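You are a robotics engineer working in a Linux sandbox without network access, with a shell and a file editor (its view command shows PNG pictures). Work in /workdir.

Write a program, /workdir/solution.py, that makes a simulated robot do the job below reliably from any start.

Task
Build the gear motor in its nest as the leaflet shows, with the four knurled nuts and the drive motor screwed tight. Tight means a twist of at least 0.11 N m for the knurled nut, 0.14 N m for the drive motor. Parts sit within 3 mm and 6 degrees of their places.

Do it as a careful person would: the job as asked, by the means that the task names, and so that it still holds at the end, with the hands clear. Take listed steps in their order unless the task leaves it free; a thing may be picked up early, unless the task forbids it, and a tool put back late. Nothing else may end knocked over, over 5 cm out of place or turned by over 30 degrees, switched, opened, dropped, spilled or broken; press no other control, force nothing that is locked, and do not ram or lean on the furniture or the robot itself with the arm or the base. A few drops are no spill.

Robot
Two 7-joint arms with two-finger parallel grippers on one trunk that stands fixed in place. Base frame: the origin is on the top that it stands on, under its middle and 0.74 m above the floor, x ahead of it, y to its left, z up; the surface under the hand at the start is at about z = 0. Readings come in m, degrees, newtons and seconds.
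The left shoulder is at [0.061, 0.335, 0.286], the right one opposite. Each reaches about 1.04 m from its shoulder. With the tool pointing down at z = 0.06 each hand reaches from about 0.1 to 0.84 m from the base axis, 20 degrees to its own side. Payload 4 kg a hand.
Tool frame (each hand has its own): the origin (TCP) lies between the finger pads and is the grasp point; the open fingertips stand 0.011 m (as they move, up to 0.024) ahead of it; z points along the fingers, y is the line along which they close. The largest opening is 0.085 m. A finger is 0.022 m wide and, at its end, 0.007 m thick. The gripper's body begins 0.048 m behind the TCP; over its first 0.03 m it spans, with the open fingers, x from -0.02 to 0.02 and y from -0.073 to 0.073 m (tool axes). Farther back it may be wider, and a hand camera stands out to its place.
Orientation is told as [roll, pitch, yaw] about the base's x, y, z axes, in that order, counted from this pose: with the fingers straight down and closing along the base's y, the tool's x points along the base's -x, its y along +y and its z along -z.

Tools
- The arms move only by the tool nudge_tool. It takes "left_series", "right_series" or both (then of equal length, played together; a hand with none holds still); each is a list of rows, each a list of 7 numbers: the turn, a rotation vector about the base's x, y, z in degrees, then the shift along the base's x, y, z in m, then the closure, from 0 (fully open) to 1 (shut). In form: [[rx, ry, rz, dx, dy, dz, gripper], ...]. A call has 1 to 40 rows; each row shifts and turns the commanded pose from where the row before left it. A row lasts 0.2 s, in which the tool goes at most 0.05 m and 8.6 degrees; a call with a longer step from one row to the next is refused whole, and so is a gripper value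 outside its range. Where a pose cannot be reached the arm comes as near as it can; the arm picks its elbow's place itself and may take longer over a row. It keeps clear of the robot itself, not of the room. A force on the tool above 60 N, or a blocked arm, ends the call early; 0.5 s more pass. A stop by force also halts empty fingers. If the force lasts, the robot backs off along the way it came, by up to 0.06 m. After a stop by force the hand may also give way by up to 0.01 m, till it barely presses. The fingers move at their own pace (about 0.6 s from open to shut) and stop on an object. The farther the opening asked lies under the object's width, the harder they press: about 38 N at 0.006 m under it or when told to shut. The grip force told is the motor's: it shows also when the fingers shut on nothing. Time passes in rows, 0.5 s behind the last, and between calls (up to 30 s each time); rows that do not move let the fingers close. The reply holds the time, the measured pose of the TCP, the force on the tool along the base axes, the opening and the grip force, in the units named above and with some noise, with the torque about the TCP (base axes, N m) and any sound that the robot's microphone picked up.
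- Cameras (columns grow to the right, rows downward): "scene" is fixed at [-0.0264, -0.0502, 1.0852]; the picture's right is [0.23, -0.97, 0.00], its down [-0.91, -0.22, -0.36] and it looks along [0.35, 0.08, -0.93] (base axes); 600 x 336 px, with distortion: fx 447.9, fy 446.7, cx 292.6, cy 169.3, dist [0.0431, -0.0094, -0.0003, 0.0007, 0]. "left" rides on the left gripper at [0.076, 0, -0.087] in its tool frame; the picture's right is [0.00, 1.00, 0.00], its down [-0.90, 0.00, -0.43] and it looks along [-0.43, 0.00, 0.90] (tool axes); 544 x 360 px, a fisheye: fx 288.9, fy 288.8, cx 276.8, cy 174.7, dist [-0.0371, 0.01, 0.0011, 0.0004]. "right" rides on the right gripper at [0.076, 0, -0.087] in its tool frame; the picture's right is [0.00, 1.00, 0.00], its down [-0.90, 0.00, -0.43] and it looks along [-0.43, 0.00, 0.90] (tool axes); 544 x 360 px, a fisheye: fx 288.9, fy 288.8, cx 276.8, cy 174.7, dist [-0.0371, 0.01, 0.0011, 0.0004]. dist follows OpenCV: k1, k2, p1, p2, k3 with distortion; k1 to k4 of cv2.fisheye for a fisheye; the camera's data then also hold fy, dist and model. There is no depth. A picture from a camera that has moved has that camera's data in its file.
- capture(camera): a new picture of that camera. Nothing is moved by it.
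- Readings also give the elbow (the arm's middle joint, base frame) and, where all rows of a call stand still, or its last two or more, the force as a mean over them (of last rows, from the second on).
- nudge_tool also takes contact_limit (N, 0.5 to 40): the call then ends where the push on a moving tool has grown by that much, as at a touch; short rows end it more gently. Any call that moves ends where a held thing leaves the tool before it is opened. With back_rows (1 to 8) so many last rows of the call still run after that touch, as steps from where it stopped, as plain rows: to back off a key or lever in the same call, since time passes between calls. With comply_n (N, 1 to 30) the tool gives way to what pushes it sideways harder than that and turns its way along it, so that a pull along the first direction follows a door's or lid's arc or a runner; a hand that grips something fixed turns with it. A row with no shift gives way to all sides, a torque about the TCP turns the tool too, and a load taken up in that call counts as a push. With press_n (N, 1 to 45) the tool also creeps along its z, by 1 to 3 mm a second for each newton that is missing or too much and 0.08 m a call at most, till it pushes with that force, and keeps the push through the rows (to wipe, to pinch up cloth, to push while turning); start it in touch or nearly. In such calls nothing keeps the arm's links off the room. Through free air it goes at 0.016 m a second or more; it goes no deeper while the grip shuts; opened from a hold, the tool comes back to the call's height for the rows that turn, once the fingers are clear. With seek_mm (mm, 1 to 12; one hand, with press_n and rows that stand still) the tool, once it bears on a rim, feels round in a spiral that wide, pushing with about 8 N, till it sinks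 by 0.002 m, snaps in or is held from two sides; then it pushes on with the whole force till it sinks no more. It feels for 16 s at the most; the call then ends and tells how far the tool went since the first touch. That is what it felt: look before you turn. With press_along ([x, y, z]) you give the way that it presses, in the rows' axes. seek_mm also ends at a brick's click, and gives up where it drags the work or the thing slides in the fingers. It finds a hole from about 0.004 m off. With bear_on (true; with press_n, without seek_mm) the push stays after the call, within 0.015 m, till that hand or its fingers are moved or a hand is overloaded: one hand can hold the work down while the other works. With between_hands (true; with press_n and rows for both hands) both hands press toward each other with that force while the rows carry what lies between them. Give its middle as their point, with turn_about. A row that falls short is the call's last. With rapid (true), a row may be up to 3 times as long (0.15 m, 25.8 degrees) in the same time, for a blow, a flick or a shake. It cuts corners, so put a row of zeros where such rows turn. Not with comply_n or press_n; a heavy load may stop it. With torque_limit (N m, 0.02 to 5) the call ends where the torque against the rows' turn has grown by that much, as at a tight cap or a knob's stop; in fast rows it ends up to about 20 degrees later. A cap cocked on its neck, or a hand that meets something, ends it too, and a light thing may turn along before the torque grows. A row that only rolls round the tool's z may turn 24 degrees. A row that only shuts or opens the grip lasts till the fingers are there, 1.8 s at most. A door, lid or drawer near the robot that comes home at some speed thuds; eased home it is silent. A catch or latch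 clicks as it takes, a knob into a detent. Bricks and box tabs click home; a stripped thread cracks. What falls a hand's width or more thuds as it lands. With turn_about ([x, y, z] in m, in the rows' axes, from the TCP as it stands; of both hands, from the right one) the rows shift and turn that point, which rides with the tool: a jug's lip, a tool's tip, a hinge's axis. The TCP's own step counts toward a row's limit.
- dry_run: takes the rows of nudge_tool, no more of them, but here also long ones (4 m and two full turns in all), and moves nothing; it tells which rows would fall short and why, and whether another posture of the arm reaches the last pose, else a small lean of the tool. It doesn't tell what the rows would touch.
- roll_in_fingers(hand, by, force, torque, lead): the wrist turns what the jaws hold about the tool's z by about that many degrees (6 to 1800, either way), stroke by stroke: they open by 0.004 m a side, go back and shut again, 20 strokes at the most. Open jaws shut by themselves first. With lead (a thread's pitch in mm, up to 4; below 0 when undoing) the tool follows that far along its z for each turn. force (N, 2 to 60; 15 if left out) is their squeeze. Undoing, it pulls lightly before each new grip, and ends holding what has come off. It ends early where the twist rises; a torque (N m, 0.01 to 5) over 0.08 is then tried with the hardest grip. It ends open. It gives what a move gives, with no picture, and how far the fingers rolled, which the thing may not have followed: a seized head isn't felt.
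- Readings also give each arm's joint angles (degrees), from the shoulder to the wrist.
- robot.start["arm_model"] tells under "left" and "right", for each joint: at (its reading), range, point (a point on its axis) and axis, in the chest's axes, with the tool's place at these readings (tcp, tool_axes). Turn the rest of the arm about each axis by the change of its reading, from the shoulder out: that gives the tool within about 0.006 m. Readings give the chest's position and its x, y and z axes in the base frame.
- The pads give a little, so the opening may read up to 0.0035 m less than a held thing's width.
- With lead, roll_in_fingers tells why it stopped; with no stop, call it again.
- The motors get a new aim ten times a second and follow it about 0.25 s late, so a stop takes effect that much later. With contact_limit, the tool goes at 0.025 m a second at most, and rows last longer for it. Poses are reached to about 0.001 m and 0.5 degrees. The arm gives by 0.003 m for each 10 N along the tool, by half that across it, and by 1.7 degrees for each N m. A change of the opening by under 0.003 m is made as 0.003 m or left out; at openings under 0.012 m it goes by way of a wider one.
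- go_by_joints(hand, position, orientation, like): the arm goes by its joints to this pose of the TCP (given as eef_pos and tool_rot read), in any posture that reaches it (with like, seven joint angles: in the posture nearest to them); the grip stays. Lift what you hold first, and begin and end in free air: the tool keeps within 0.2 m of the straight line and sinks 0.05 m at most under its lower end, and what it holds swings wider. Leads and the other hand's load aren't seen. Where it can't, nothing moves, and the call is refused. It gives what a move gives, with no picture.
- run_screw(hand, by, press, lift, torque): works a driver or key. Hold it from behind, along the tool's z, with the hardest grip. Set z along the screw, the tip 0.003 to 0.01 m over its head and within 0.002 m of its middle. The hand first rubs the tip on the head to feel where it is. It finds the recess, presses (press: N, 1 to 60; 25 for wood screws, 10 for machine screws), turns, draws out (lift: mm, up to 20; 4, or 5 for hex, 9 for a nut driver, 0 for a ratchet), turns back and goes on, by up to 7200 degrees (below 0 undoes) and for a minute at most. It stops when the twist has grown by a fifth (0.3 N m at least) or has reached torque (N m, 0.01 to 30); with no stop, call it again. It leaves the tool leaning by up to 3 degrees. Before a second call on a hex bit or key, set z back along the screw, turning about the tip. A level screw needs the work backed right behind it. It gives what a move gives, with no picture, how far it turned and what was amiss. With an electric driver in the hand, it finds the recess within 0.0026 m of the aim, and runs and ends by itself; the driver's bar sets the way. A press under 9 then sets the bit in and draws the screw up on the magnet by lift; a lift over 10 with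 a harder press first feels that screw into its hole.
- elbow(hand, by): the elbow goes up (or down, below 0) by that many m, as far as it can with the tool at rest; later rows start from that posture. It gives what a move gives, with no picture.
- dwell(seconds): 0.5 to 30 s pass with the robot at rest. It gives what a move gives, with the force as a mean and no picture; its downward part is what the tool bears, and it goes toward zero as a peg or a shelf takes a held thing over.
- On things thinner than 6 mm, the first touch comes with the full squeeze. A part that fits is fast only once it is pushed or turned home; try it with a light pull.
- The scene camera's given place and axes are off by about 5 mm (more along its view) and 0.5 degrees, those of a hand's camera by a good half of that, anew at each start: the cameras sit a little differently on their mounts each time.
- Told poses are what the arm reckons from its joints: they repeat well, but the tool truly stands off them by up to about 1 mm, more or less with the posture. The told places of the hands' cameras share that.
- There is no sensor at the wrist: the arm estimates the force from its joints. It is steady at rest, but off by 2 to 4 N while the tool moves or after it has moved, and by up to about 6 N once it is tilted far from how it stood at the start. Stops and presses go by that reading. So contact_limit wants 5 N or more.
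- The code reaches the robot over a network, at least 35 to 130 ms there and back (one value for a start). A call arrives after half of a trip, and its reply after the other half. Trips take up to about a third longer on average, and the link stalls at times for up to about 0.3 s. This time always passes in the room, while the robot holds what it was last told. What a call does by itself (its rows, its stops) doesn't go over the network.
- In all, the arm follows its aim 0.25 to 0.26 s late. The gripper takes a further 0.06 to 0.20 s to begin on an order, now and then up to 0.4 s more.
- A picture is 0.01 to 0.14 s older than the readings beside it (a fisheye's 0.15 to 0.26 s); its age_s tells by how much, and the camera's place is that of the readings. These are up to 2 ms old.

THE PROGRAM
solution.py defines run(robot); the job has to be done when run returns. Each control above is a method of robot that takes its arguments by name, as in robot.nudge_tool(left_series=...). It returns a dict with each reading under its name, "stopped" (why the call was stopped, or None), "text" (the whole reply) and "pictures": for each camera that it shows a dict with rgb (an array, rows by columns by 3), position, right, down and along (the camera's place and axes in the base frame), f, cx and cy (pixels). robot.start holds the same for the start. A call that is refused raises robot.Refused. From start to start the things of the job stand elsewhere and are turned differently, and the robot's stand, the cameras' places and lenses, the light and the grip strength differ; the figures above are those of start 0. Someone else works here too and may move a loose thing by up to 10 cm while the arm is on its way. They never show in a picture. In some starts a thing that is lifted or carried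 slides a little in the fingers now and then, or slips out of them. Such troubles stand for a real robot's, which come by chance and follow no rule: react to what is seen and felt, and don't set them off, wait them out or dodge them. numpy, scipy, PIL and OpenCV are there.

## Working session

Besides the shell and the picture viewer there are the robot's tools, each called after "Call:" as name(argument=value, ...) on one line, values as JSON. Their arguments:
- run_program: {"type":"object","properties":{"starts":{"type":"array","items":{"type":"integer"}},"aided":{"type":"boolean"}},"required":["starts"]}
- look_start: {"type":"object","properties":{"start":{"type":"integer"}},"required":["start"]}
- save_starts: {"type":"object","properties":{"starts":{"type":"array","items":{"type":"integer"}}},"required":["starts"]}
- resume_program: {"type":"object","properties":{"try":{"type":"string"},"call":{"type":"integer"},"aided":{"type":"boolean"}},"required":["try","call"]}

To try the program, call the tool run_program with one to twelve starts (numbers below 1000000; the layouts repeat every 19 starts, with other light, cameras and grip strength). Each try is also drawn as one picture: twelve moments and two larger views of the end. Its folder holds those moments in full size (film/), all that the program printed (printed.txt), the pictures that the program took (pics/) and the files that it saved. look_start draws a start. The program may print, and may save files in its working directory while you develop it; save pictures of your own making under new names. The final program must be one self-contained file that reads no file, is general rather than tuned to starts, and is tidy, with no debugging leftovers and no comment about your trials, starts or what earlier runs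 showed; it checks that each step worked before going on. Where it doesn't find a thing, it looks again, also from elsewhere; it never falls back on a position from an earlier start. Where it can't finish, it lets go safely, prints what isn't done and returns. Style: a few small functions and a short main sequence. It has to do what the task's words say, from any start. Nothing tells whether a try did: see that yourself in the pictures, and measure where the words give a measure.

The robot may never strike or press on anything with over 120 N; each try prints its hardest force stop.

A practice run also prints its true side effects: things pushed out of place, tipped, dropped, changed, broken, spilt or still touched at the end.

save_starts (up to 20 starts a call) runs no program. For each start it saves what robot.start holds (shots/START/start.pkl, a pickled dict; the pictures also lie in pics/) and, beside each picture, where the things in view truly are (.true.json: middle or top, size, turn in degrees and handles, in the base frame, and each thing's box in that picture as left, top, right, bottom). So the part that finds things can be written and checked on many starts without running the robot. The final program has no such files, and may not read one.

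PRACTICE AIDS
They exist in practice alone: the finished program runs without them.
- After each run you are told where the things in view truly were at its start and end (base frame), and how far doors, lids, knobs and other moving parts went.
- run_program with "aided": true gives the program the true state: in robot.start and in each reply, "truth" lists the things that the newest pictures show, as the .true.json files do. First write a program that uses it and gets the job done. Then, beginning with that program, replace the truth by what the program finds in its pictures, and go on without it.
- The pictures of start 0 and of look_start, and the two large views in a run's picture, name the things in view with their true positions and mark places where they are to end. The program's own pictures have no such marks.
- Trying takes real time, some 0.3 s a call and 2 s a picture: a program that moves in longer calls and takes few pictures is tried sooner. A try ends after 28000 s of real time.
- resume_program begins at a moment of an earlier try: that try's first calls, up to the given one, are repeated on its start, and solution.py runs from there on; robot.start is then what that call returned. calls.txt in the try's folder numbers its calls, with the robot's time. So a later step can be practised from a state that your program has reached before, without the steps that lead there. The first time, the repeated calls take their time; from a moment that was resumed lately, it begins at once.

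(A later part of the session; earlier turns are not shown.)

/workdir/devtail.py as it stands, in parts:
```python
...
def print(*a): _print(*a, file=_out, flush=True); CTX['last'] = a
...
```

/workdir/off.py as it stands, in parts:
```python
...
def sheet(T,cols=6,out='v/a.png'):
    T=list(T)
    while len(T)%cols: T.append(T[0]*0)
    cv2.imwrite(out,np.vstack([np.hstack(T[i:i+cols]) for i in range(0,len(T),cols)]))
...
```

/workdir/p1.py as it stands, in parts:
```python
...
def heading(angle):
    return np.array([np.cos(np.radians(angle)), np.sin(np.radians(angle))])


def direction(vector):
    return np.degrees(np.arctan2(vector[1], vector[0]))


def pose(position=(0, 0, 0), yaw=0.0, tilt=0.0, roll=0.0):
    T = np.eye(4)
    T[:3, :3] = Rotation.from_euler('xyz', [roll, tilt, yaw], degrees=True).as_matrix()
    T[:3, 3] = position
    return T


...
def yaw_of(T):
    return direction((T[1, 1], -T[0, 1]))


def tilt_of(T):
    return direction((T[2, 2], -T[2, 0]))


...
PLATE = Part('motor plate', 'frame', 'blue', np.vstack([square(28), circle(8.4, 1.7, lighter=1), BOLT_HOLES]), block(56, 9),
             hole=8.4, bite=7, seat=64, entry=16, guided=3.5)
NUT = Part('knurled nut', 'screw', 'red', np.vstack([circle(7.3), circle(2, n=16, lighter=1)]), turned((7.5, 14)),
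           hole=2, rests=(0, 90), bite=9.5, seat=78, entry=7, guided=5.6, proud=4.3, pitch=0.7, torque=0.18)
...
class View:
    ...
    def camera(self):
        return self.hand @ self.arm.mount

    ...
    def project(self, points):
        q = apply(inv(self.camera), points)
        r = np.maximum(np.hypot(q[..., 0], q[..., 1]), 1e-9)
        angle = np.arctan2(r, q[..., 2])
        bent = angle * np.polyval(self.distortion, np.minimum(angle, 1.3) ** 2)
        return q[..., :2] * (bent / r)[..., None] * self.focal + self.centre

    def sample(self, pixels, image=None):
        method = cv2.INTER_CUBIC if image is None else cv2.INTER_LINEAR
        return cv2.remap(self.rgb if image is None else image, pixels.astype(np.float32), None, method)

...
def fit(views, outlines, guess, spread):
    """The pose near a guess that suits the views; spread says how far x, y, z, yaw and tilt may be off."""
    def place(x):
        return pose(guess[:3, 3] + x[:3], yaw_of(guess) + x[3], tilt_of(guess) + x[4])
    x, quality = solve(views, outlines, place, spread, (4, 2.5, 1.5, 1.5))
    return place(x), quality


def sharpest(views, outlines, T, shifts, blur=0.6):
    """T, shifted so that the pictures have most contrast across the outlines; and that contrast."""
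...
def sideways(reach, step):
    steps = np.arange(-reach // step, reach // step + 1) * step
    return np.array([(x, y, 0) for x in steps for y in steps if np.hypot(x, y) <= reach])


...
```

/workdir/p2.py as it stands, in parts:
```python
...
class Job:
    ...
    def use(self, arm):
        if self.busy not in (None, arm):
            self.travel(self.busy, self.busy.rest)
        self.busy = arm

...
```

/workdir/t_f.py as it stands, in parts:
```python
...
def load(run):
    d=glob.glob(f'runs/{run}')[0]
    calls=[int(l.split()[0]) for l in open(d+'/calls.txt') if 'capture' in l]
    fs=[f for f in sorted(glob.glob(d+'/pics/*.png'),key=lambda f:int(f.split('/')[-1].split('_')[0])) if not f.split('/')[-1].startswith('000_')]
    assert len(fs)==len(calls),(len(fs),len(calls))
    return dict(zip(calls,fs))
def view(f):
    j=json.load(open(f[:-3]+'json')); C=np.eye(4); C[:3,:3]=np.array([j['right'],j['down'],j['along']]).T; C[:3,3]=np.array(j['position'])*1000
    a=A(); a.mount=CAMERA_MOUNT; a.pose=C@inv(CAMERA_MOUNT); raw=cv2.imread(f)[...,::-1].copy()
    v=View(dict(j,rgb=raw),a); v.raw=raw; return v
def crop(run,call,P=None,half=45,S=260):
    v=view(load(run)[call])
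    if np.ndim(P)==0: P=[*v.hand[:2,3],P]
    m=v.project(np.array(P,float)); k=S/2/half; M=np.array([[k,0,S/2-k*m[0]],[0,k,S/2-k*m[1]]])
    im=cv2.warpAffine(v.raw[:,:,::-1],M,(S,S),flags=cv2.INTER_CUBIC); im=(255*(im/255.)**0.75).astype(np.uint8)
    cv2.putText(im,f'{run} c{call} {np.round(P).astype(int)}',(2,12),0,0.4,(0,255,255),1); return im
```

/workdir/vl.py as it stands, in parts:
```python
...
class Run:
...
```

```bash
cd /workdir && sed -n 420,800p p2.py
```

```text
            raise Trouble('it is not where it was seen')
        seen = best_place(part, T[2, 3], score, colour)
        seen = pose(seen[:3, 3], yaw_of(T) + part.square * wrap(yaw_of(seen) - yaw_of(T), 90))
        seen, _ = sharpest([far], [part.outline], seen, sideways(min(0.4 * part.width, 15), 1))
        seen, _ = fit([far], [part.outline], seen, (3, 3, 0, 3 * part.square, 0))
        hover = seen @ inv(T) @ hand
        near = self.look_from(arm, raised(hover, T[2, 3] + max(45, part.tall + 24) - hover[2, 3]))
        seen, quality = fit([far, near], [part.outline] * 2, seen, (3, 3, 2, 3 * part.square, 0))
        if quality < 0.6 or abs(seen[2, 3] - T[2, 3]) > 4:
            raise Trouble('what lies there does not look like it')
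        yaw = yaw_of(T) + wrap(pin_yaw([far, near], seen) - yaw_of(T), 120) if part.kind == 'carrier' else yaw_of(seen)
        return pose((*seen[:2, 3], T[2, 3]), yaw)

    def examine(self, part, place):
        """Look at a place from three sides, and make out how the part lies there."""
        poses = [pose((*place, 15), yaw, tilt) @ pose((0, 0, 80)) for yaw in range(0, 360, 20) for tilt in (0, 15, -15, 30, -30)]
        poses = [T for T in poses if self.bench.lift(apply(T, hand_points(OPEN))) < 80]
        arm, poses = max(((arm, [T for T in poses if self.margin(arm, T) > 25]) for arm in self.arms),
                         key=lambda way: len(way[1]))
        if len(poses) < 3:
            raise Trouble('no hand reaches it')
        poses.sort(key=arm.twist)
        views = [self.look_from(arm, poses[int(share * len(poses))]) for share in (0.1, 0.5, 0.9)]
        T, quality = make_out(views, part, place)
        if quality < 0.35:
            raise Trouble('what lies there does not look like it')
        return T

    def search(self, part, place):
        """Look over the bench afresh, and closely at whatever may be the part."""
        self.survey()
        for T in self.bench.find(part, 2) + self.bench.find(part, 2, fringe=True):
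            with suppress(Trouble):
                return self.sight(*self.plan(part, T, place), T)
        for spot in self.bench.strays(part, self.wanted(), self.bare)[:4]:
            with suppress(Trouble):
                return self.examine(part, spot)
        raise Trouble('it was not found')

    # ---- taking it and putting it down

    def grips(self, part, T, blocked):
        """The ways to take the part at T, the best first."""
        room, found = self.bench.room(part, T), []
        for hand, held, width, direct in (standing_holds if upright(T) else lying_holds)(part, T):
            points, tilt = hand_points(width + 8), abs(tilt_of(hand))
            spaces = [room(apply(hand, points[which])) for which in (points[:, 2] < 0, points[:, 2] >= 0)]
            merit = sum(1.5 * min(space, 6) + 0.2 * space - 6 * (space <= 0) for space in spaces) - 0.05 * tilt
            merit -= 8 * sum(norm(difference(hand, other) / (12, 12, 12, 2, 2, 2)) < 2 for other in blocked)
            if upright(T):
                merit += 5 * (direct and tilt < 1) - 8 * (tilt > 40)
            elif direct:
                merit += 15 - 0.08 * abs(tilt_of(inv(held)))
            else:
                rest = next_rest(part, held)
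                merit -= 0.2 * rest + 0.07 * abs(tilt_of(pose(tilt=rest) @ inv(held)))
            for arm in self.arms:
                margin = min(self.margin(arm, G) for G in (hand, hand @ OVERLOOK if upright(T) else raised(hand, 60)))
                if margin > 10:
                    cost = 0.25 * max(40 - margin, 0) + 0.004 * abs(arm.twist(hand)) + 0.3 * (arm is not self.busy)
                    found.append((merit - cost, Grip(arm, part, held, width, direct), hand))
        return [way[1:] for way in sorted(found, key=lambda way: -way[0])]

    def plan(self, part, T, place, blocked=()):
        ways = (way for way in self.grips(part, T, blocked) if not way[0].direct or self.seating(way[0], place) is not None)
        for grip, hand in islice(ways, 16):
            self.use(grip.arm)
            first = hand @ OVERLOOK if upright(T) else raised(hand, 60)
            if grip.arm.reaches([*self.route(grip.arm, first), raised(hand, 50), hand]):
                return grip, hand
        raise Trouble('no hand reaches it')

    def grasp(self, grip, hand, spare=8):
        """Come down round the part from above and close on it; says whether the way was free."""
        arm, over = grip.arm, grip.part.bite + 3
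        arm.open_to(grip.width + spare)
        arm.go(raised(hand, arm.pose[2, 3] - hand[2, 3]))
        for height, force, step in ((over, 10, 5), (0, 8, 3)):
            if arm.lower(hand[2, 3] + height, force, step) > 1.5:
                arm.rise(arm.pose[2, 3] + 50)
                return False
            arm.settle(raised(hand, height), 0.4)
        x, _, z = (inv(arm.pose) @ hand)[:3, 3]
        arm.open_to(grip.width - 7)
        self.grip = grip._replace(held=pose((x, 0, z)) @ grip.held)
        if not self.holding():
            arm.open_to(grip.width + spare)
            raise Trouble('the fingers did not get hold of it')
        return True

    def pick(self, part, T, place):
        blocked = []
        for _ in range(7):
            grip, hand = self.plan(part, T, place, blocked)
            if upright(T):
                planned, T = T, self.sight(grip, hand, T)
                if norm((T - planned)[:2, 3]) > 6 or abs(wrap(yaw_of(T) - yaw_of(planned))) > 7:
                    continue
                hand = T @ inv(planned) @ hand
            else:
                self.travel(grip.arm, raised(hand, 60))
            if self.grasp(grip, raised(hand, grip.arm.nest[2, 3] - NEST.length)):
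                break
            blocked.append(hand)
        else:
            raise Trouble('the fingers do not get at it')
        self.bench.take(part, T)
        if in_rack(part, T):
            self.slot = T
            grip.arm.draw_up()

    def holding(self):
        if self.grip and not -3.5 < self.grip.arm.width - self.grip.width < 2:
            self.grip = None
        return self.grip is not None

    def check_grip(self):
        if not self.holding():
            raise Trouble('it is not in the fingers')

    def sits_true(self):
        """Whether the part is seen as the fingers took it; if it has only slid down, allow for that."""
        self.check_grip()
        arm, part, held = self.grip[:3]
        view = arm.look()
        x, y = abs(moved(part.outline, held)[:, :2]).T
        outline, expected = part.outline[(y < 0.4 * part.width) | (x > 16)], view.hand @ held
        seen, _ = sharpest([view], [outline], expected, upward(-8, 3))
        seen, quality = fit([view], [outline], seen, (0.2, 0.2, 1, 1, 0))
        slide = expected[2, 3] - seen[2, 3]
        if slide > 1.4 and quality > 0.4:
            self.grip = self.grip._replace(held=inv(view.hand) @ raised(expected, -slide))
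        return quality > 0.3 or part is MOTOR

    def let_go(self):
        grip, self.grip = self.grip, None
        if grip:
            grip.arm.open_to(grip.width + 6)
            grip.arm.play([(0, 0, 0, 0, 0, 20)] * 3)

    def landings(self):
        """Poses in which the held part may be left: as upright as can be on a free place, or else in its slot."""
        arm, part, held = self.grip[:3]
        rest = next_rest(part, held)
        if rest is None:
            yield [self.slot @ pose(yaw=yaw) for yaw in range(0, 360, 15)]
            return
        for place in self.bench.free_places(self.nest[:2, 3]):
            if min(norm(place - a.shoulder[:2]) for a in self.arms) > 300 and norm(place) > 200:
                poses = [part.resting(place, yaw, rest) for yaw in range(0, 360, 15)]
                yield [T for T in poses if self.bench.lift(apply(T @ inv(held), hand_points(OPEN))) < 20]

    def set_down(self):
        """Leave the held part where a hand can take it well; gives its pose there."""
        arm, part, held = self.grip[:3]

        def ease(T):
            hand = T @ inv(held)
            onward = [self.margin(other, G) for G, then, *_ in lying_holds(part, T) for other in self.arms
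                      if (next_rest(part, then) or 0) < abs(tilt_of(T)) - 1] if not upright(T) else []
            return min(self.margin(arm, hand), max(onward, default=60), 60) - 0.1 * abs(arm.twist(hand))
        ways = (T for poses in self.landings() for T in sorted(poses, key=ease)[::-1][:3] if ease(T) > 10)
        for T in islice(ways, 12):
            hand = T @ inv(held)
            above = raised(hand, 50 if in_rack(part, T) else 25)
            if arm.reaches([*self.route(arm, above), hand]):
                break
        else:
            raise Trouble('there is no free place for it')
        self.travel(arm, above)
        self.check_grip()
        arm.settle(above, 0.6)
        arm.lower(hand[2, 3] - 6, 5, 2)
        self.let_go()
        self.bench.put(part, T)
        if abs(tilt_of(hand)) > 5:
            self.go_to_rest(arm)
        return T if upright(T) else self.examine(part, apply(T, part.waist)[:2])

    # ---- putting it in

    def seat(self, arm, part, place):
        frame = pose(self.body[:3, 3], self.spin) if part.kind == 'planet' else self.body
        return arm.nest @ frame @ pose((*place, part.seat), 180 * (part.kind == 'carrier'))

    def seating(self, grip, place):
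        """The hand's pose with the part home, turned so that the fingers pass between the studs."""
        arm, part = grip.arm, grip.part
        seat, studs = self.seat(arm, part, place), arm.nest @ self.body
        hands = [seat @ pose(yaw=yaw) @ inv(grip.held)
                 for yaw in range(0, 360, {'planet': 5, 'carrier': 120}.get(part.kind, 90))]
        ways = [((8 if part is MOTOR else min(stud_room(hand, part.width, studs), 8)) - 0.005 * abs(arm.twist(hand)), hand)
                for hand in hands if self.margin(arm, hand) > 5]
        room, hand = max(ways, key=lambda way: way[0], default=(0, None))
        return hand if room > 2 else None

    def insert(self, place):
        """Lower the part to its seat, trying a little to each side where it bears on a rim; the bush, to its hole."""
        arm, part = self.grip[:2]
        over = STUD_TOP + 12 + part.length - part.seat
        hand = self.seating(self.grip, place)
        if hand is None:
            return False
        self.travel(arm, raised(hand, over))
        held = self.grip.held
        if not self.sits_true():
            return False
        hand = hand @ held @ inv(self.grip.held)
        arm.settle(raised(hand, over), 0.6)
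        height = max(arm.lower(hand[2, 3] + part.entry + 2, 8, 5), 0) + part.entry + 2
        for offset in PECKS:
            arm.settle(pose((*offset, height)) @ hand)
            if part is BUSH:
                return True
            arm.lower(hand[2, 3] + part.proud - (part.kind != 'planet'), 7)
            self.check_grip()
            height = arm.pose[2, 3] - hand[2, 3] + 2.5
            if height - 2.5 < part.guided:
                return True
            arm.play([(0, 0, 0, 0, 0, 2.5)])
        arm.rise(hand[2, 3] + over)
        return False

    def seen_home(self, arm, part, place):
        """Whether the part is seen in its place; where exactly it is tells where the next ones go."""
        seat = self.seat(arm, part, place)
        twists = (-70, 70) if part.kind == 'planet' or part.hole > 20 else (-120, -40, 40, 120)
        views = [self.look_from(arm, arm.above((*seat[:2, 3], seat[2, 3] + 60), twist))
                 for twist in twists[::1 if arm.twist(arm.pose) < 0 else -1]]
        outlines = [part.outline] * len(views)
        seen, _ = sharpest(views, outlines, seat, sideways(4 if part.kind == 'planet' else 0, 0.5))
        seen, quality = fit(views, outlines, seen, (1, 1, 1, 2 * part.square, 0))
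        if part.kind == 'carrier':
            self.spin = wrap(pin_yaw(views, seat) - yaw_of(seat), 120) + yaw_of(self.body)
        if quality < 0.5 or abs(seen[2, 3] - seat[2, 3]) > 3:
            return False
        seen = inv(arm.nest) @ seen
        if part.kind == 'planet':
            self.spin = (self.spin + wrap(direction(seen[:2, 3] - self.body[:2, 3]) - direction(place))) / 2.5
        elif part in (FLANGE, BUSH, PLATE):
            self.body = pose((*seen[:2, 3], 0), yaw_of(seen))
        return True

    def felt_height(self, arm, part, place):
        """How far above home the fingertips find the part; the bush is pressed home on the way."""
        opening = 18 if part.kind == 'carrier' else part.width - 7 if part.square else 0
        top = raised(self.seat(arm, part, place), part.tall * (part is not FLANGE))
        return self.touch(arm, pose(top[:3, 3], yaw_of(arm.nest @ self.body)), opening, (20, 32, 45, 45) * (part is BUSH))

    def take_again(self, grip, place, height, deeper=0):
        """Close the upright hand on a part that stands in the nest, so high above home."""
        arm, part = grip.arm, grip.part
        grip = grip._replace(held=pose((0, 0, part.bite + deeper - tip_length(part.width)), yaw_of(grip.held)))
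        hand = self.seating(grip, place)
        if hand is not None:
            arm.open_to(part.width + 8)
            self.travel(arm, raised(hand, deeper + max(height + part.bite + 8, STUD_TOP + 20 - part.seat)))
            arm.settle(raised(hand, arm.pose[2, 3] - hand[2, 3]), 0.5)
        if hand is None or not self.grasp(grip, raised(hand, height)):
            raise Trouble('the fingers do not get at it in the nest')

    def leave(self, grip, place):
        """Let go of the part, and feel and see whether it is home; if it stands too high or leans, take it out again."""
        arm, part = grip.arm, grip.part
        planet = part.kind == 'planet'
        self.let_go()
        if planet and self.seen_home(arm, part, place):
            return True
        height = self.felt_height(arm, part, place)
        if height < 1.5:
            return height > -2 and (self.seen_home(arm, part, place) or not planet)
        self.take_again(grip, place, height, np.clip(height - planet * part.proud, 0, 10))
        arm.draw_up()
        return False

    def press_in(self, grip, place):
        """Feel the bush into its hole and press it home. If it leans, close on it crosswise; if it lies, take it out."""
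        arm, part = grip.arm, grip.part
        hand = self.seating(grip, place)
        for attempt in range(TRIES):
            if self.holding():
                arm.play([np.zeros(6)] * 3, press_n=12, seek_mm=1.5)
                self.let_go()
            height = self.felt_height(arm, part, place)
            if height < -2:
                return False
            if height < 1.5:
                self.seen_home(arm, part, place)
                return True
            hand = min((hand @ pose(yaw=turn) for turn in (90, -90)), key=lambda G: abs(arm.twist(G)))
            either_way = grip._replace(width=part.width - 1.8, held=raised(grip.held, height - 3))
            if self.grasp(either_way, raised(hand, 3), part.width) and attempt and height > 9:
                arm.draw_up()
                return False
        self.let_go()
        raise Failure(f'the {part.name} is stuck')

    def screw(self, grip, place):
        """Turn the part in till it is tight and feel that it has come down; if not, undo it again."""
        arm, part = grip.arm, grip.part
        if not (self.holding() and upright(arm.pose)):
            self.let_go()
            height = self.felt_height(arm, part, place)
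            if height < -2:
                return False
            self.take_again(grip, place, height)
        turned, tight = 0, False
        while not tight and turned < 360 * (part.proud / part.pitch + 3):
            reply = arm.call('roll_in_fingers', hand=arm.side, by=720, lead=part.pitch, torque=part.torque)
            turned += max(reply['fingers rolled'], 90)
            tight = 'torque' in (reply['stopped'] or '')
        self.let_go()
        self.go_to_rest(arm)
        height = self.felt_height(arm, part, place)
        if height < -2 or tight and height < 1:
            return height > -2
        self.take_again(grip, place, height)
        for _ in range(5):
            arm.call('roll_in_fingers', hand=arm.side, by=-720, lead=-part.pitch, torque=2 * part.torque)
            if arm.width < part.width + 2:
                self.go_to_rest(arm)
                return False
        self.let_go()
        raise Failure(f'the {part.name} is stuck')

    def fetch(self, part, T, place):
        """Get the part into a grip that is fit for the nest, putting it down and taking it anew as need be."""
        for _ in range(5):
            if self.holding():
                T = self.set_down()
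            self.pick(part, self.search(part, place) if T is None else T, place)
            if self.grip.direct:
                return
        raise Trouble('it could not be taken the right way')

    def add(self, part, place):
        """Do one step of the leaflet. A part that gets lost is first looked for at its place in the nest."""
        secure = {'screw': self.screw, 'bush': self.press_in}.get(part.kind, self.leave)
        T, grip, lost = next(iter(self.bench.find(part)), None), None, False
        for _ in range(TRIES):
            try:
                if lost and secure(grip, place):
                    return
                self.fetch(part, T, place)
                grip, lost = self.grip, False
                if self.insert(place) and secure(grip, place):
                    return
            except Trouble as trouble:
                print(f'{part.name}: {trouble}; trying again')
                self.stand_back()
                lost = grip is not None and not self.holding()
            T = None
        raise Failure(f'the {part.name} could not be put in')

    def stand_back(self):
        if self.busy:
            self.go_to_rest(self.busy)

    def finish(self):
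        """Put down what is still held and take the hands clear."""
        with suppress(Trouble):
            if self.holding():
                self.set_down()
        with suppress(Trouble):
            if self.holding():
                self.grip.arm.lower(0)
                self.let_go()
        self.stand_back()


def run(robot):
    job = Job(robot)
    try:
        job.prepare()
        while job.steps:
            job.add(*job.steps[0])
            print('in place:', job.steps.pop(0)[0].name)
    except Failure as reason:
        print(f'Stopped: {reason}. Not done:', ', '.join(part.name for part in job.wanted()))
    job.finish()
```

```bash
cd /workdir && cat devtail.py; echo ------; cat bushtail.py; echo ------; cat replay_tail.py; echo ------; cat t_f.py; echo -----; cat vl.py; echo ----; cat off.py; nproc; free -g
```

```text
# ======== development logging
import pickle, resource, time, traceback
np.set_printoptions(suppress=True, precision=2, linewidth=220)
LOG = dict(views=[], fits=[], maps=[], truth=[])
CTX = dict(job=None, stack=[], t0=time.time())
def _t(): return '%5.0f' % CTX['job'].arms[0].readings['t']
_out = open('log.txt', 'w'); _print = print
def print(*a): _print(*a, file=_out, flush=True); CTX['last'] = a
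def say(*a): _print(_t(), *a, file=_out, flush=True)
def show(T): return f'{T[:3,3]} y{yaw_of(T):.1f}' + (f' t{tilt_of(T):.1f}' if abs(tilt_of(T)) > 0.6 else '')
def hook(cls, name, after=None, before=None):
    f = getattr(cls, name)
    def g(self, *a, **k):
        CTX['stack'].append(name)
        try:
            if before: before(self, *a, **k)
            r = f(self, *a, **k)
            if after: after(self, r, *a, **k)
            return r
        except Trouble as e:
            if not getattr(e, 'told', 0): say('   TROUBLE', CTX['stack'][1:], str(e)[:200]); e.told = 1
            raise
        finally: CTX['stack'].pop()
    setattr(cls, name, g)
def _look(arm, v):
    v.i = len(LOG['views']); j = CTX['job']
    LOG['views'].append(dict(hand=v.hand, mount=arm.mount, side=arm.side, t=arm.readings['t'], tag=[s for s in CTX['stack'] if s not in ('look', 'look_from')][-1], step=CTX.get('step'),
        cam=dict(f=v.focal[0], fy=v.focal[1], cx=v.centre[0], cy=v.centre[1], dist=v.distortion[::-1][1:]), held=j.grip and j.grip.held, truth=arm.readings.get('truth')))
hook(Arm, 'look', _look)
def _true(job, r):
    g = job.grip; c = (g.arm.pose @ g.held)[:3, 3]
    for t in g.arm.readings.get('truth') or []:
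        if t['name'] == g.part.name and norm(np.array(t['centre'][:2]) * 1000 - c[:2]) < 25:
            say('   TRUE held', (inv(g.arm.pose) @ [*(np.array(t['centre']) * 1000), 1])[:3] - g.held[:3, 3], 'top %.1f' % (t['foot_top_z'][1] * 1000 - c[2] - g.part.tall), 'tilt', t['tilt'])
hook(Job, 'sits_true', _true)
_fit = fit
def fit(views, outlines, guess, spread):
    T, q = _fit(views, outlines, guess, spread)
    tag = CTX['stack'][-1]
    if tag == 'examine': return T, q
    LOG['fits'].append(dict(tag=tag, views=[v.i for v in views], outline=outlines[0], guess=guess, T=T, q=q, step=CTX.get('step')))
    if tag == 'sits_true': say(f'   held v{views[-1].i} q{q:.2f}', (inv(views[0].hand) @ T)[:3, 3] - CTX['job'].grip.held[:3, 3])
    else: say(f'   fit {tag} v{views[-1].i} q{q:.2f} d', show(inv(guess) @ T), 'z%.1f' % T[2, 3])
    return T, q
_make_out = make_out
def make_out(views, part, place):
    t = time.process_time(); T, q = _make_out(views, part, place)
    LOG['fits'].append(dict(tag='make_out', views=[v.i for v in views], outline=part.contour(apply(inv(T), views[1].camera[:3, 3])), guess=place, T=T, q=q, step=CTX.get('step')))
    say(f'   make_out v{views[-1].i} q{q:.2f}', place, show(T), 'cpu %.0f' % (time.process_time() - t))
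    for t in views[0].arm.readings.get('truth') or []:
        if norm(np.array(t['centre'][:2]) * 1000 - place) < 40: say('   TRUE', t['name'], np.array(t['centre']) * 1000, t['tilt'])
    return T, q
_pin_yaw = pin_yaw
def pin_yaw(views, T):
    a = _pin_yaw(views, T); say('   pins', a, [float(_pin_yaw([v], T)) for v in views]); return a
def _init(job, r, robot): CTX['job'] = job
hook(Job, '__init__', _init)
def _add(job, part, place):
    if len(LEAFLET) - len(job.steps) >= STOP_AFTER: raise Failure('DEV END')
    CTX['step'] = part.name; say('==', part.name, 'real %.0f' % (time.time() - CTX['t0']))
hook(Job, 'add', None, _add)
hook(Job, 'map', lambda job, r, views: LOG['maps'].append(dict(views=[v.i for v in views], heights=job.bench.heights.astype(np.uint16), mounts=[a.mount for a in job.arms], nests=[a.nest for a in job.arms])))
hook(Job, 'survey', lambda job, r: say('survey', len(job.bench.views)))
hook(Job, 'calibrate', lambda job, r, arm, nest: say('calib', arm.side, show(arm.nest), (arm.mount - CAMERA_MOUNT)[:3, 3]))
_solve = solve
def solve(views, outlines, place, spread, reaches):
    x, q = _solve(views, outlines, place, spread, reaches)
    if len(spread) == 9: say('   solve', x, 'q%.2f' % q)
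    return x, q
def _plan(job, r, part, T, place, blocked=()):
    g, h = r; say('  plan', show(T), g.arm.side, 'tw%.0f t%.0f' % (g.arm.twist(h), tilt_of(h)), 'direct' if g.direct else 'RESTAGE', 'room', job.bench.room(part, T)(apply(h, hand_points(g.width + 8))), 'm%.0f' % job.margin(g.arm, h), 'BLOCKED %d' % len(blocked) if blocked else '')
hook(Job, 'plan', _plan)
hook(Arm, 'reaches', lambda arm, r, goals: r or say('   dry run short', show(goals[-1])))
hook(Job, 'grasp', lambda job, r, *a: say('  picked w%.1f' % job.grip.arm.width, 'f', job.grip.arm.readings[job.grip.arm.side + '_finger_force'], show(job.grip.held)) if r else say('  GRASP BLOCKED'))
def _lower(arm, r, z, force=6, step=2.5):
    if CTX['stack'][-2] == 'touch' and step == 2 and r > 6.5: say('   felt %.1f' % (r - 5))
    if CTX['stack'][-2] in ('insert', 'set_down') and step < 5 or r > 1.5 and CTX['stack'][-2] != 'touch': say('   lower', CTX['stack'][-2], 'left %.2f' % r, np.array(arm.readings[arm.side + '_ft_force']), arm.pose[:2, 3] - CTX['xy'])
hook(Arm, 'lower', _lower, lambda arm, *a, **k: CTX.update(xy=arm.pose[:2, 3]))
hook(Job, 'set_down', lambda job, r: say('  set down', show(r)))
hook(Job, 'touch', lambda job, r, *a: say('   touch %.2f' % r))
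hook(Job, 'seen_home', lambda job, r, *a: say('   seen', r, 'body', show(job.body), 'spin %.1f' % job.spin))
hook(Job, 'insert', lambda job, r, *a: r or say('   INSERT FAILED'))
hook(Bench, 'strays', lambda b, r, *a: say('   strays', np.array(r)))
def _call(arm, r, control, **k):
    if control == 'roll_in_fingers': say('   roll', r['fingers rolled'], r['stopped'], show(inv(arm.nest) @ arm.pose), 'w%.1f' % arm.width, 'real %.0f' % (time.time() - CTX['t0']))
    elif r.get('stopped') and 'contact_limit' not in k: say('   STOP', CTX['stack'], r['stopped'][:160])
    elif 'press_n' in k: say('   press', k['press_n'], k.get('seek_mm'), show(inv(arm.nest) @ arm.pose), np.array(r[arm.side + '_ft_force']), [l[:200] for l in r['text'].split('\n') if 'first touch' in l])
    if 'out of reach' in r['text']: say('   SHORT', CTX['stack'][-4:], [l[:200] for l in r['text'].split('\n') if 'out of reach' in l])
    for l in r['text'].split('\n'):
        if any(w in l for w in ('heard', 'sound', 'microphone')): say('   SOUND', l[:120])
hook(Arm, 'call', _call)
for _n in ('sight', 'examine', 'search', 'pick', 'leave', 'screw', 'press_in', 'take_again', 'go_to_rest', 'finish', 'prepare'): hook(Job, _n)
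for _n in ('go', 'settle'): hook(Arm, _n)
_run = run
def run(robot):
    try: _run(robot)
    except Exception: _print(traceback.format_exc(), file=_out, flush=True); raise
    finally:
        pickle.dump(LOG, open('log.pkl', 'wb')); say('end real %.0f' % (time.time() - CTX['t0']), 'MB', resource.getrusage(resource.RUSAGE_SELF).ru_maxrss // 1024); _print(*[str(x)[:90] for x in CTX.get('last', ())])
------


# ======== fault injection: aim the bush off along the hand's x, and push it onto the rim
_press_in = Job.press_in
def press_in(job, grip, place):
    if job.holding() and not CTX.get('injected'):
        CTX['injected'] = 1; arm = grip.arm; rng = np.random.default_rng()
        kind = rng.choice(['aim', 'aim', 'tip']); e = rng.choice([-1, 1]) * rng.uniform(0.6, 1.3)
        say('INJECT', kind, e)
        arm.settle(arm.pose @ pose((e, 0, 0)))
        if kind == 'tip':
            arm.lower(arm.pose[2, 3] - 9, 7); job.let_go()
    return _press_in(job, grip, place)
Job.press_in = press_in
------

np.set_printoptions(suppress=True, precision=1, linewidth=220)
def run(robot):
    import os
    k = int(open('/workdir/v/counter.txt').read()); open('/workdir/v/counter.txt', 'w').write(str(k + 1))
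    way, off = eval(open('/workdir/v/exps.txt').read())[k]
    job = Job(robot); arm = job.arms[0]
    arm.closure = 1 - 15 / OPEN
    arm.nest = pose((*arm.pose[:2, 3], 32.4)); start = arm.pose
    out = open('/workdir/v/exp_log.txt', 'a'); print(way, off, file=out)
    def tell(tag):
        r = robot.capture(camera='left'); T = inv(arm.nest) @ arm.pose
        s = f"  {tag:8} t{arm.readings['t']:.0f} {T[:3, 3]} w{arm.width:.1f} {arm.readings['left_ft_force']}"
        for t in r.get('truth') or []:
            c = apply(inv(arm.nest), np.array(t['centre']) * 1000)
            if norm(c[:2]) < 40: s += f" | {t['name'][7:11]} {c[:2].round(1)} top {t['foot_top_z'][1] * 1000 - 32.4:.0f} t{t['tilt']}"
        print(s, file=out, flush=True)
    aim = pose((*off, 0)) @ start
    arm.settle(aim, 0.15)
    def circle_rows(radii, per=8):
        P = np.array([(0, 0), *[r * heading(360 / per * i) for i, r in enumerate(radii)], (0, 0), (0, 0)])
        return [(0, 0, 0, *d, 0) for d in np.diff(P, axis=0)]
    if way[0] == 'seek':
        arm.play([np.zeros(6)] * 3, press_n=12, seek_mm=1.5); tell('sought')
        for _ in range(2):
            d = difference(aim, arm.pose); d[5] = 0
            arm.play([d, np.zeros(6), np.zeros(6)], press_n=6); tell('back')
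    else:
        arm.lower(start[2, 3] - 3, 5, 1); tell('touch')
        arm.play(circle_rows(np.r_[np.linspace(0.5, way[2], 14), np.linspace(way[2], 0.3, 24)]), press_n=way[1]); tell('circled')
    arm.open_to(30); arm.play([(0, 0, 0, 0, 0, 20)] * 3); tell('free')
------
# crops from the pictures of a run without a log: python t_f.py "run:call:x,y,z" ...
from off import *
import json
def load(run):
    d=glob.glob(f'runs/{run}')[0]
    calls=[int(l.split()[0]) for l in open(d+'/calls.txt') if 'capture' in l]
    fs=[f for f in sorted(glob.glob(d+'/pics/*.png'),key=lambda f:int(f.split('/')[-1].split('_')[0])) if not f.split('/')[-1].startswith('000_')]
    assert len(fs)==len(calls),(len(fs),len(calls))
    return dict(zip(calls,fs))
def view(f):
    j=json.load(open(f[:-3]+'json')); C=np.eye(4); C[:3,:3]=np.array([j['right'],j['down'],j['along']]).T; C[:3,3]=np.array(j['position'])*1000
    a=A(); a.mount=CAMERA_MOUNT; a.pose=C@inv(CAMERA_MOUNT); raw=cv2.imread(f)[...,::-1].copy()
    v=View(dict(j,rgb=raw),a); v.raw=raw; return v
def crop(run,call,P=None,half=45,S=260):
    v=view(load(run)[call])
    if np.ndim(P)==0: P=[*v.hand[:2,3],P]
    m=v.project(np.array(P,float)); k=S/2/half; M=np.array([[k,0,S/2-k*m[0]],[0,k,S/2-k*m[1]]])
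    im=cv2.warpAffine(v.raw[:,:,::-1],M,(S,S),flags=cv2.INTER_CUBIC); im=(255*(im/255.)**0.75).astype(np.uint8)
    cv2.putText(im,f'{run} c{call} {np.round(P).astype(int)}',(2,12),0,0.4,(0,255,255),1); return im
-----
from off import *
class Run:
    def __init__(s,name):
        s.dir=glob.glob(f'runs/{name}')[0]; s.L=pickle.load(open(s.dir+'/log.pkl','rb'))
        s.files=[f for f in sorted(glob.glob(s.dir+'/pics/*.png'),key=lambda f:int(f.split('/')[-1].split('_')[0])) if not f.split('/')[-1].startswith('000_')]
        s.fits=s.L['fits']; s.meta=s.L['views']
        if len(s.files)!=len(s.meta): print('count mismatch',len(s.files),len(s.meta))
    def view(s,i):
        e=s.meta[i]; a=A(); a.pose=e['hand']; a.side=e['side']; a.mount=e['mount']
        if e['tag'] in('survey','calibrate') and s.L['maps']: a.mount=s.L['maps'][-1]['mounts'][e['side']=='right']
        raw=cv2.imread(s.files[i])[...,::-1].copy(); v=View(dict(rgb=raw,**e['cam']),a); v.raw=raw; v.e=e; v.i=i; return v
def tile(v,outline=None,T=None,S=260,centre=None,half=None,label='',dots=True):
    uv=[]; m=np.array([274,185]); s=100
    if outline is not None:
        uv=v.project(moved(outline,T)[:,:3]); m=uv.mean(0); s=max(np.ptp(uv,axis=0))*0.5+16
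    if centre is not None: m=v.project(np.array(centre))
    if half: s=half
    k=S/2/s; M=np.array([[k,0,S/2-k*m[0]],[0,k,S/2-k*m[1]]])
    im=cv2.warpAffine(v.raw[:,:,::-1],M,(S,S),flags=cv2.INTER_CUBIC); im=(255*(im/255.)**0.75).astype(np.uint8)
    if dots:
        for u in uv: cv2.circle(im,tuple(int(round(c*8)) for c in M@[*u,1]),6,(255,0,255),-1,cv2.LINE_AA,3)
    cv2.putText(im,label,(2,12),0,0.42,(0,255,255),1)
    return im
def fit_tiles(r,f,S=260,last=False): return [tile(r.view(i),f['outline'],f['T'],S,label=f"{r.dir[10:]} v{i} {f['tag']} q{f['q']:.2f}") for i in (f['views'][-1:] if last else f['views'])]
----
import pickle,glob,sys,time,importlib
from p1 import *
from truth import things
np.set_printoptions(suppress=True,precision=2,linewidth=200)
class A: pass
CAM=dict(f=288.9,fy=288.8,cx=276.8,cy=174.7,dist=[-0.0371,0.01,0.0011,0.0004])
def mm(T): T=T.copy(); T[:3,3]*=1000; return T
def survey(i):
    out=[]
    for e in pickle.load(open(glob.glob(f'runs/02[01]_start{i}')[0]+'/log.pkl','rb')):
        a=A(); a.pose=mm(e['hand']); a.mount=mm(e['mount']); out.append(View(dict(rgb=e['raw'],**CAM),a))
    assert abs(out[0].arm.mount-CAMERA_MOUNT).max()<1e-6
    return out
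def truth(i):
    T=[dict(t,centre=np.array(t['centre'])*1000) for t in things(i)]
    bc=[t for t in T if t['name']=='black carrier'][0]; B=pose(bc['centre'],bc['yaw']+92)
    return [t for t in T if t['name']!='drive motor']+[dict(name='drive motor',centre=apply(B,[0,-66,0]),yaw=0),dict(name='nest',centre=apply(B,[-60,215,0]),yaw=bc['yaw']+92)]
def sheet(T,cols=6,out='v/a.png'):
    T=list(T)
    while len(T)%cols: T.append(T[0]*0)
    cv2.imwrite(out,np.vstack([np.hstack(T[i:i+cols]) for i in range(0,len(T),cols)]))
PARTS=[NEST]+list(dict.fromkeys(p for p,_ in LEAFLET))
2
               total        used        free      shared  buff/cache   available
Mem:               3           0           3           0           0           3
Swap:              0           0           0
```

```bash
cd /workdir && cat > t_n.py <<'E'
from t_f import *
T=[]
for c in (1542,1605,1664,1735,1295,1158,1256,1386):
    try:
        v=view(load('031_start32')[c]); print(c,v.hand[:3,3],yaw_of(v.hand),tilt_of(v.hand))
    except Exception as e: print(c,e)
L=load('031_start32'); print([c for c in L if c>1100])
L=load('031_start31'); print([c for c in L if c>850])
E
python t_n.py; cat runs/031_start32/printed.txt | tail -12; cat runs/031_start31/printed.txt | tail; ls runs | tail -30; python - <<'E'
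import json
d=json.load(open('/workdir/shots/0/'+[f for f in __import__('os').listdir('/workdir/shots/0') if f.endswith('true.json')][0])) if any(f.endswith('true.json') for f in __import__('os').listdir('/workdir/shots/0')) else None
print(d)
E
cat truth.py
```

```text
1542 [202.75  35.63  58.44] 90.00000000000001 0.04971147488205103
1605 [481.27  -2.    58.48] 104.81589048803754 0.008574448970588148
1664 [481.49  -2.99  58.97] 105.21190391903582 0.024090992818532143
1735 [481.49  -2.08  58.82] 105.04657032353813 -0.022213520419178692
1295 [ 308.23 -159.78   58.75] -119.86996708745139 0.1137607070610765
1158 [ 369.8  -469.19   59.27] 74.9187449273207 -0.12716227164506833
1256 [ 357.79 -401.93   58.7 ] -134.6677838164079 -0.07592143034130512
1386 [201.04  17.97  58.22] 120.05188094811513 -0.08356356556609833
[1109, 1112, 1120, 1142, 1145, 1148, 1151, 1155, 1158, 1186, 1189, 1192, 1195, 1198, 1201, 1204, 1207, 1210, 1215, 1218, 1221, 1224, 1227, 1230, 1233, 1236, 1239, 1242, 1246, 1249, 1253, 1256, 1270, 1292, 1295, 1306, 1357, 1360, 1383, 1386, 1396, 1429, 1432, 1440, 1443, 1446, 1449, 1452, 1455, 1458, 1461, 1464, 1468, 1471, 1474, 1477, 1480, 1483, 1486, 1489, 1492, 1495, 1499, 1502, 1505, 1508, 1511, 1529, 1532, 1535, 1539, 1542, 1550, 1602, 1605, 1614, 1661, 1664, 1681, 1732, 1735, 1743]
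[852, 857, 860, 881, 884, 892, 911, 914, 920, 923, 943, 946, 949, 952, 955, 958, 961, 964, 967, 972, 975, 978, 981, 984, 987, 990, 994, 997, 1001, 1004, 1018, 1034, 1037, 1040, 1043, 1048, 1051, 1072, 1075, 1085, 1106, 1109, 1124, 1152, 1155, 1174, 1177, 1187, 1220, 1223, 1235, 1264, 1267, 1283, 1331, 1334, 1345, 1390, 1393, 1404, 1445, 1448, 1460]
in place: white planet gear
in place: white planet gear
in place: white planet gear
in place: black ring gear
motor plate: the right hand did not get where it was sent; trying again
in place: motor plate
knurled nut: the right hand did not get where it was sent; trying again
in place: knurled nut
in place: knurled nut
in place: knurled nut
knurled nut: what lies there does not look like it; trying again
Stopped: the knurled nut could not be put in. Not done: knurled nut, drive motor
in place: white planet gear
in place: black ring gear
motor plate: the right hand did not get where it was sent; trying again
in place: motor plate
in place: knurled nut
in place: knurled nut
in place: knurled nut
in place: knurled nut
drive motor: there is no free place for it; trying again
Stopped: the drive motor could not be put in. Not done: drive motor
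029_start16
030_start19
030_start20
030_start21
030_start22
030_start23
030_start24
030_start25
030_start26
030_start27
030_start28
030_start29
030_start30
031_start26
031_start31
031_start32
031_start33
031_start34
031_start35
031_start36
031_start37
031_start38
031_start39
031_start40
031_start41
032_start33
033_start33
034_start33
035_start33
036_start33
None
import json,glob
def things(i):
    T={}
    for c in ['scene','left','right']:
        for t in json.load(open(f'shots/{i}/pics/000_{c}.true.json'))['things']:
            T[(t['name'],tuple(t['centre']))]=t
    return list(T.values())
if __name__=='__main__':
    import collections
    D=collections.defaultdict(list)
    for i in range(19):
        for t in things(i): D[t['name']].append((i,t))
    import numpy as np
    for n,L in D.items():
        C=np.array([t['centre'] for i,t in L])
        print(n,len(L),C.min(0),C.max(0),set(tuple(t['size']) for i,t in L),set(t['tilt'] for i,t in L),set(tuple(t['foot_top_z']) for i,t in L), set(k for i,t in L for k in t))
    import matplotlib
```

```bash
cd /workdir && cat > t_n.py <<'E'
from t_f import *
T=[]
R='031_start32'
L=load(R); K=list(L)
for c in (1542,1605,1664,1735,1295,1158):
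    v=view(L[c]); P=[*v.hand[:2,3],12]
    T.append(crop(R,K[K.index(c)-1],P,20)); T.append(crop(R,c,P,40))
sheet(T,6)
E
python t_n.py
```

```text
(no output)
```

View /workdir/v/a.png

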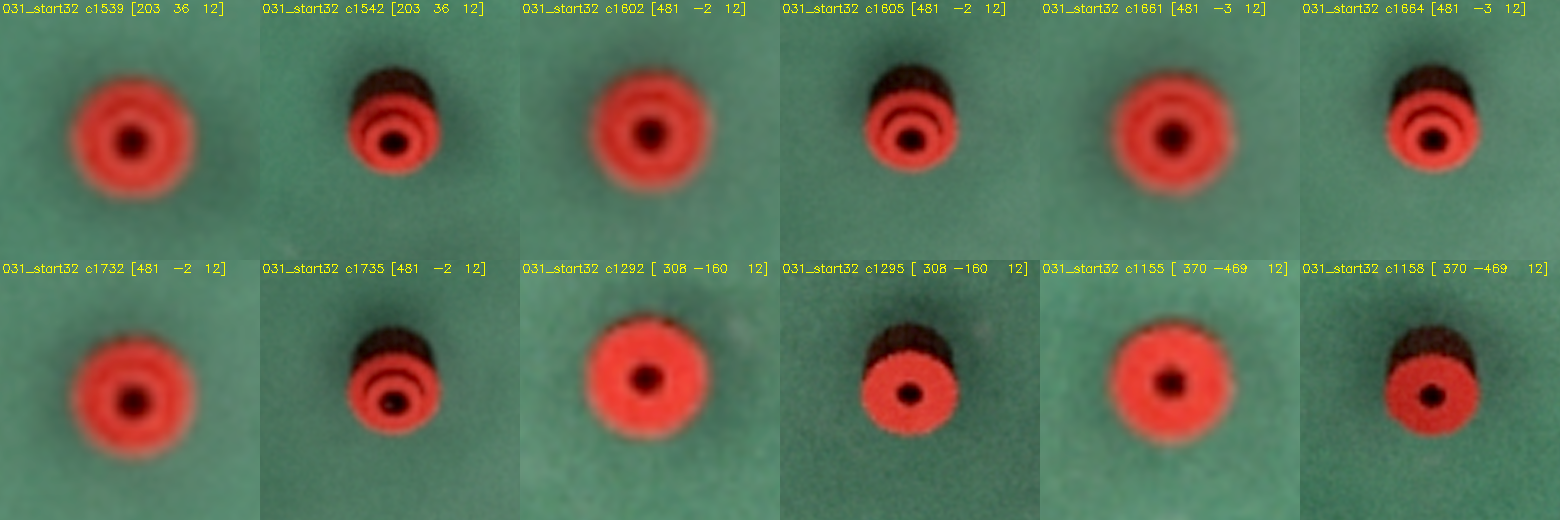

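```bash
cd /workdir && cat > t_n.py <<'E'
from t_f import *
T=[]
for R,cs in (('031_start31',(997,1004,923)),('031_start32',(991,1084,1112))):
  L=load(R); K=list(L)
  for c in cs:
    v=view(L[c]); P=[*v.hand[:2,3],9]
    T.append(crop(R,K[K.index(c)-1],P,55,390)); T.append(crop(R,c,P,105,390))
sheet(T,4)
E
python t_n.py
```

```text
(no output)
```

View /workdir/v/a.png

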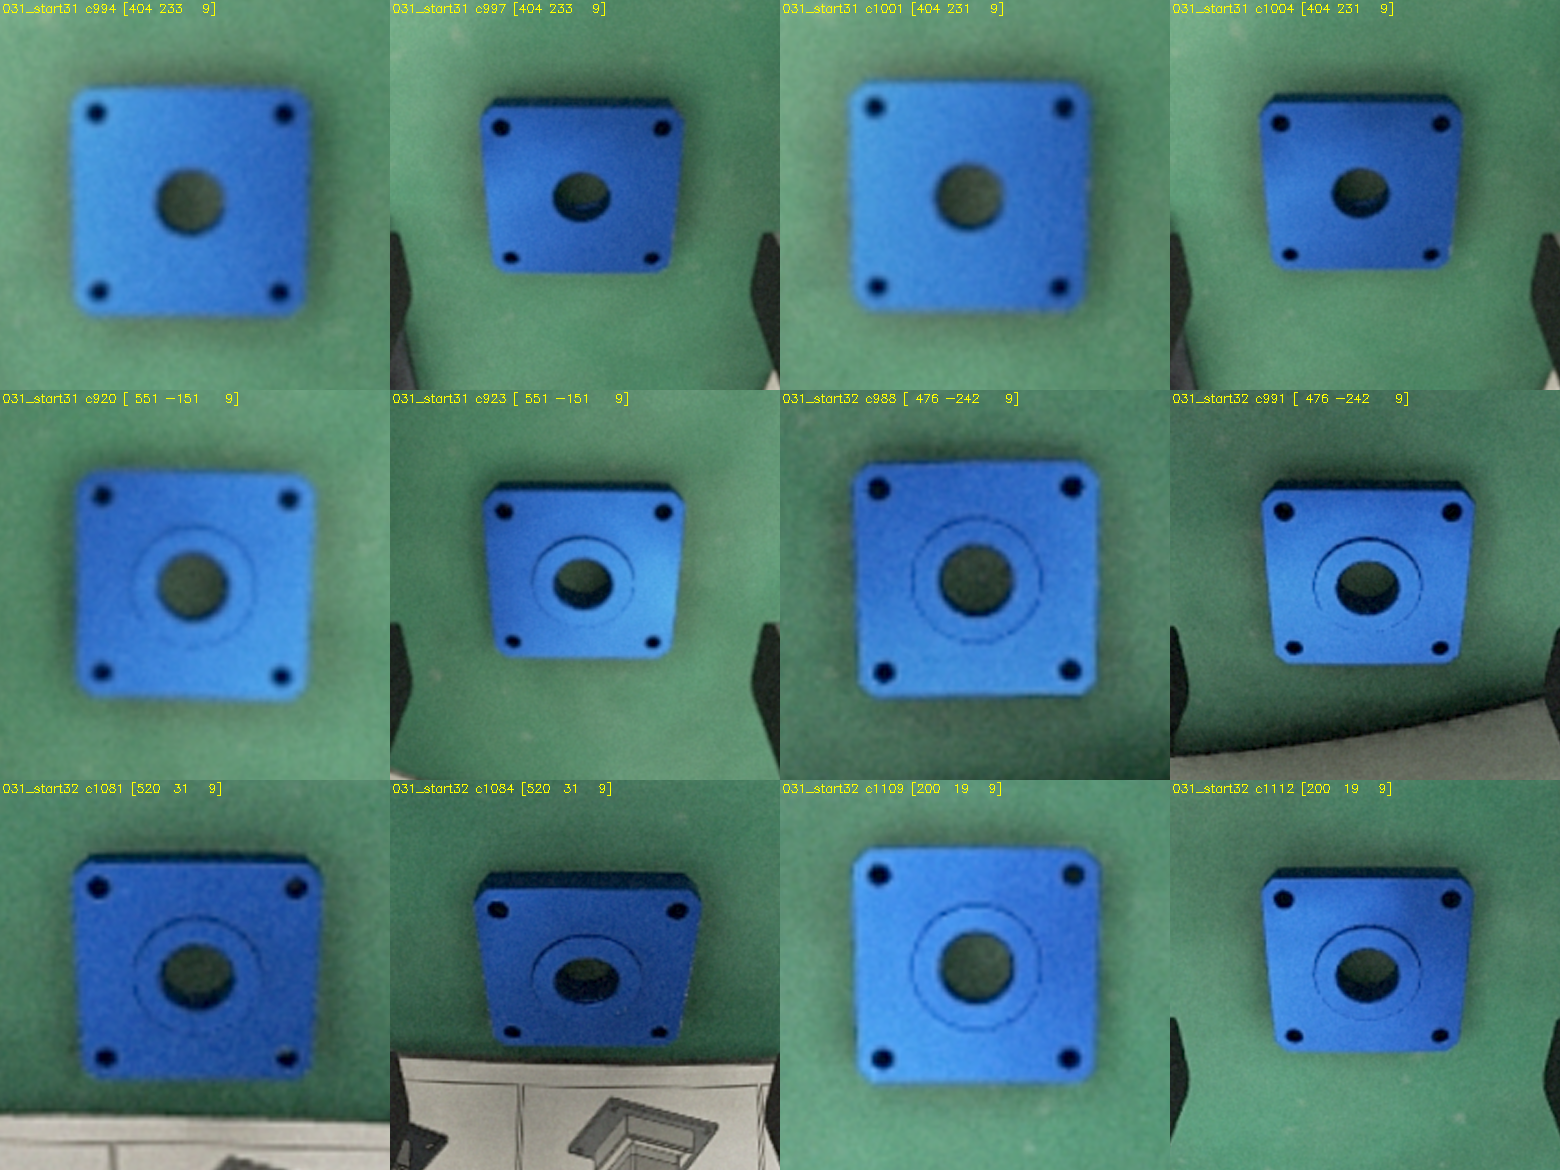

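```bash
cd /workdir && cat > t_n.py <<'E'
from t_f import *
from vl import Run
import matplotlib; matplotlib.use('Agg'); import matplotlib.pyplot as plt
fig,ax=plt.subplots(1,2,figsize=(15,6))
def prof(v,T,radii):
    toward=direction(v.camera[:2,3]-T[:2,3])
    P=np.array([[(*(T[:2,3]+r*heading(toward+a)),T[2,3]) for a in range(-30,31,5)] for r in radii])
    p=v.sample(v.project(P)).max(-1).mean(1); return p/p.max()
RN=np.arange(2.5,7.6,0.1); RP=np.arange(11,20,0.1)
DATA=[]
for d in sorted(glob.glob('runs/030_*')+glob.glob('runs/028_*')):
    try: r=Run(d[5:])
    except Exception as e: continue
    for f in r.fits:
        if f['tag']=='sight' and len(f['views'])==2 and f['q']>0.6 and f['step'] in('knurled nut','motor plate'):
            v=r.view(f['views'][1]); k=f['step']=='motor plate'
            ax[int(k)].plot((RN,RP)[k],prof(v,f['T'],(RN,RP)[k]),'g',lw=0.5); DATA.append((k,0,d,f['views'][1],f['T']))
for R,part,cs in (('031_start31',PLATE,(997,1004)),('031_start32',NUT,(1542,1605,1664,1735))):
  L=load(R); K=list(L)
  for c in cs:
    far,near=view(L[K[K.index(c)-1]]),view(L[c]); T=pose((*near.hand[:2,3],part.length),yaw_of(near.hand))
    T,_=sharpest([near],[part.outline],T,sideways(8,0.5))
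    T,q=fit([far,near],[part.outline]*2,T,(3,3,2,3*part.square,0)); print(R,c,T[:3,3],q)
    k=part is PLATE; ax[int(k)].plot((RN,RP)[k],prof(near,T,(RN,RP)[k]),'r')
print(len(DATA))
plt.savefig('v/a.png',dpi=80)
E
python t_n.py
```

```text
Traceback (most recent call last):
  File "/workdir/t_n.py", line 3, in <module>
    import matplotlib; matplotlib.use('Agg'); import matplotlib.pyplot as plt
    ^^^^^^^^^^^^^^^^^
ModuleNotFoundError: No module named 'matplotlib'
```

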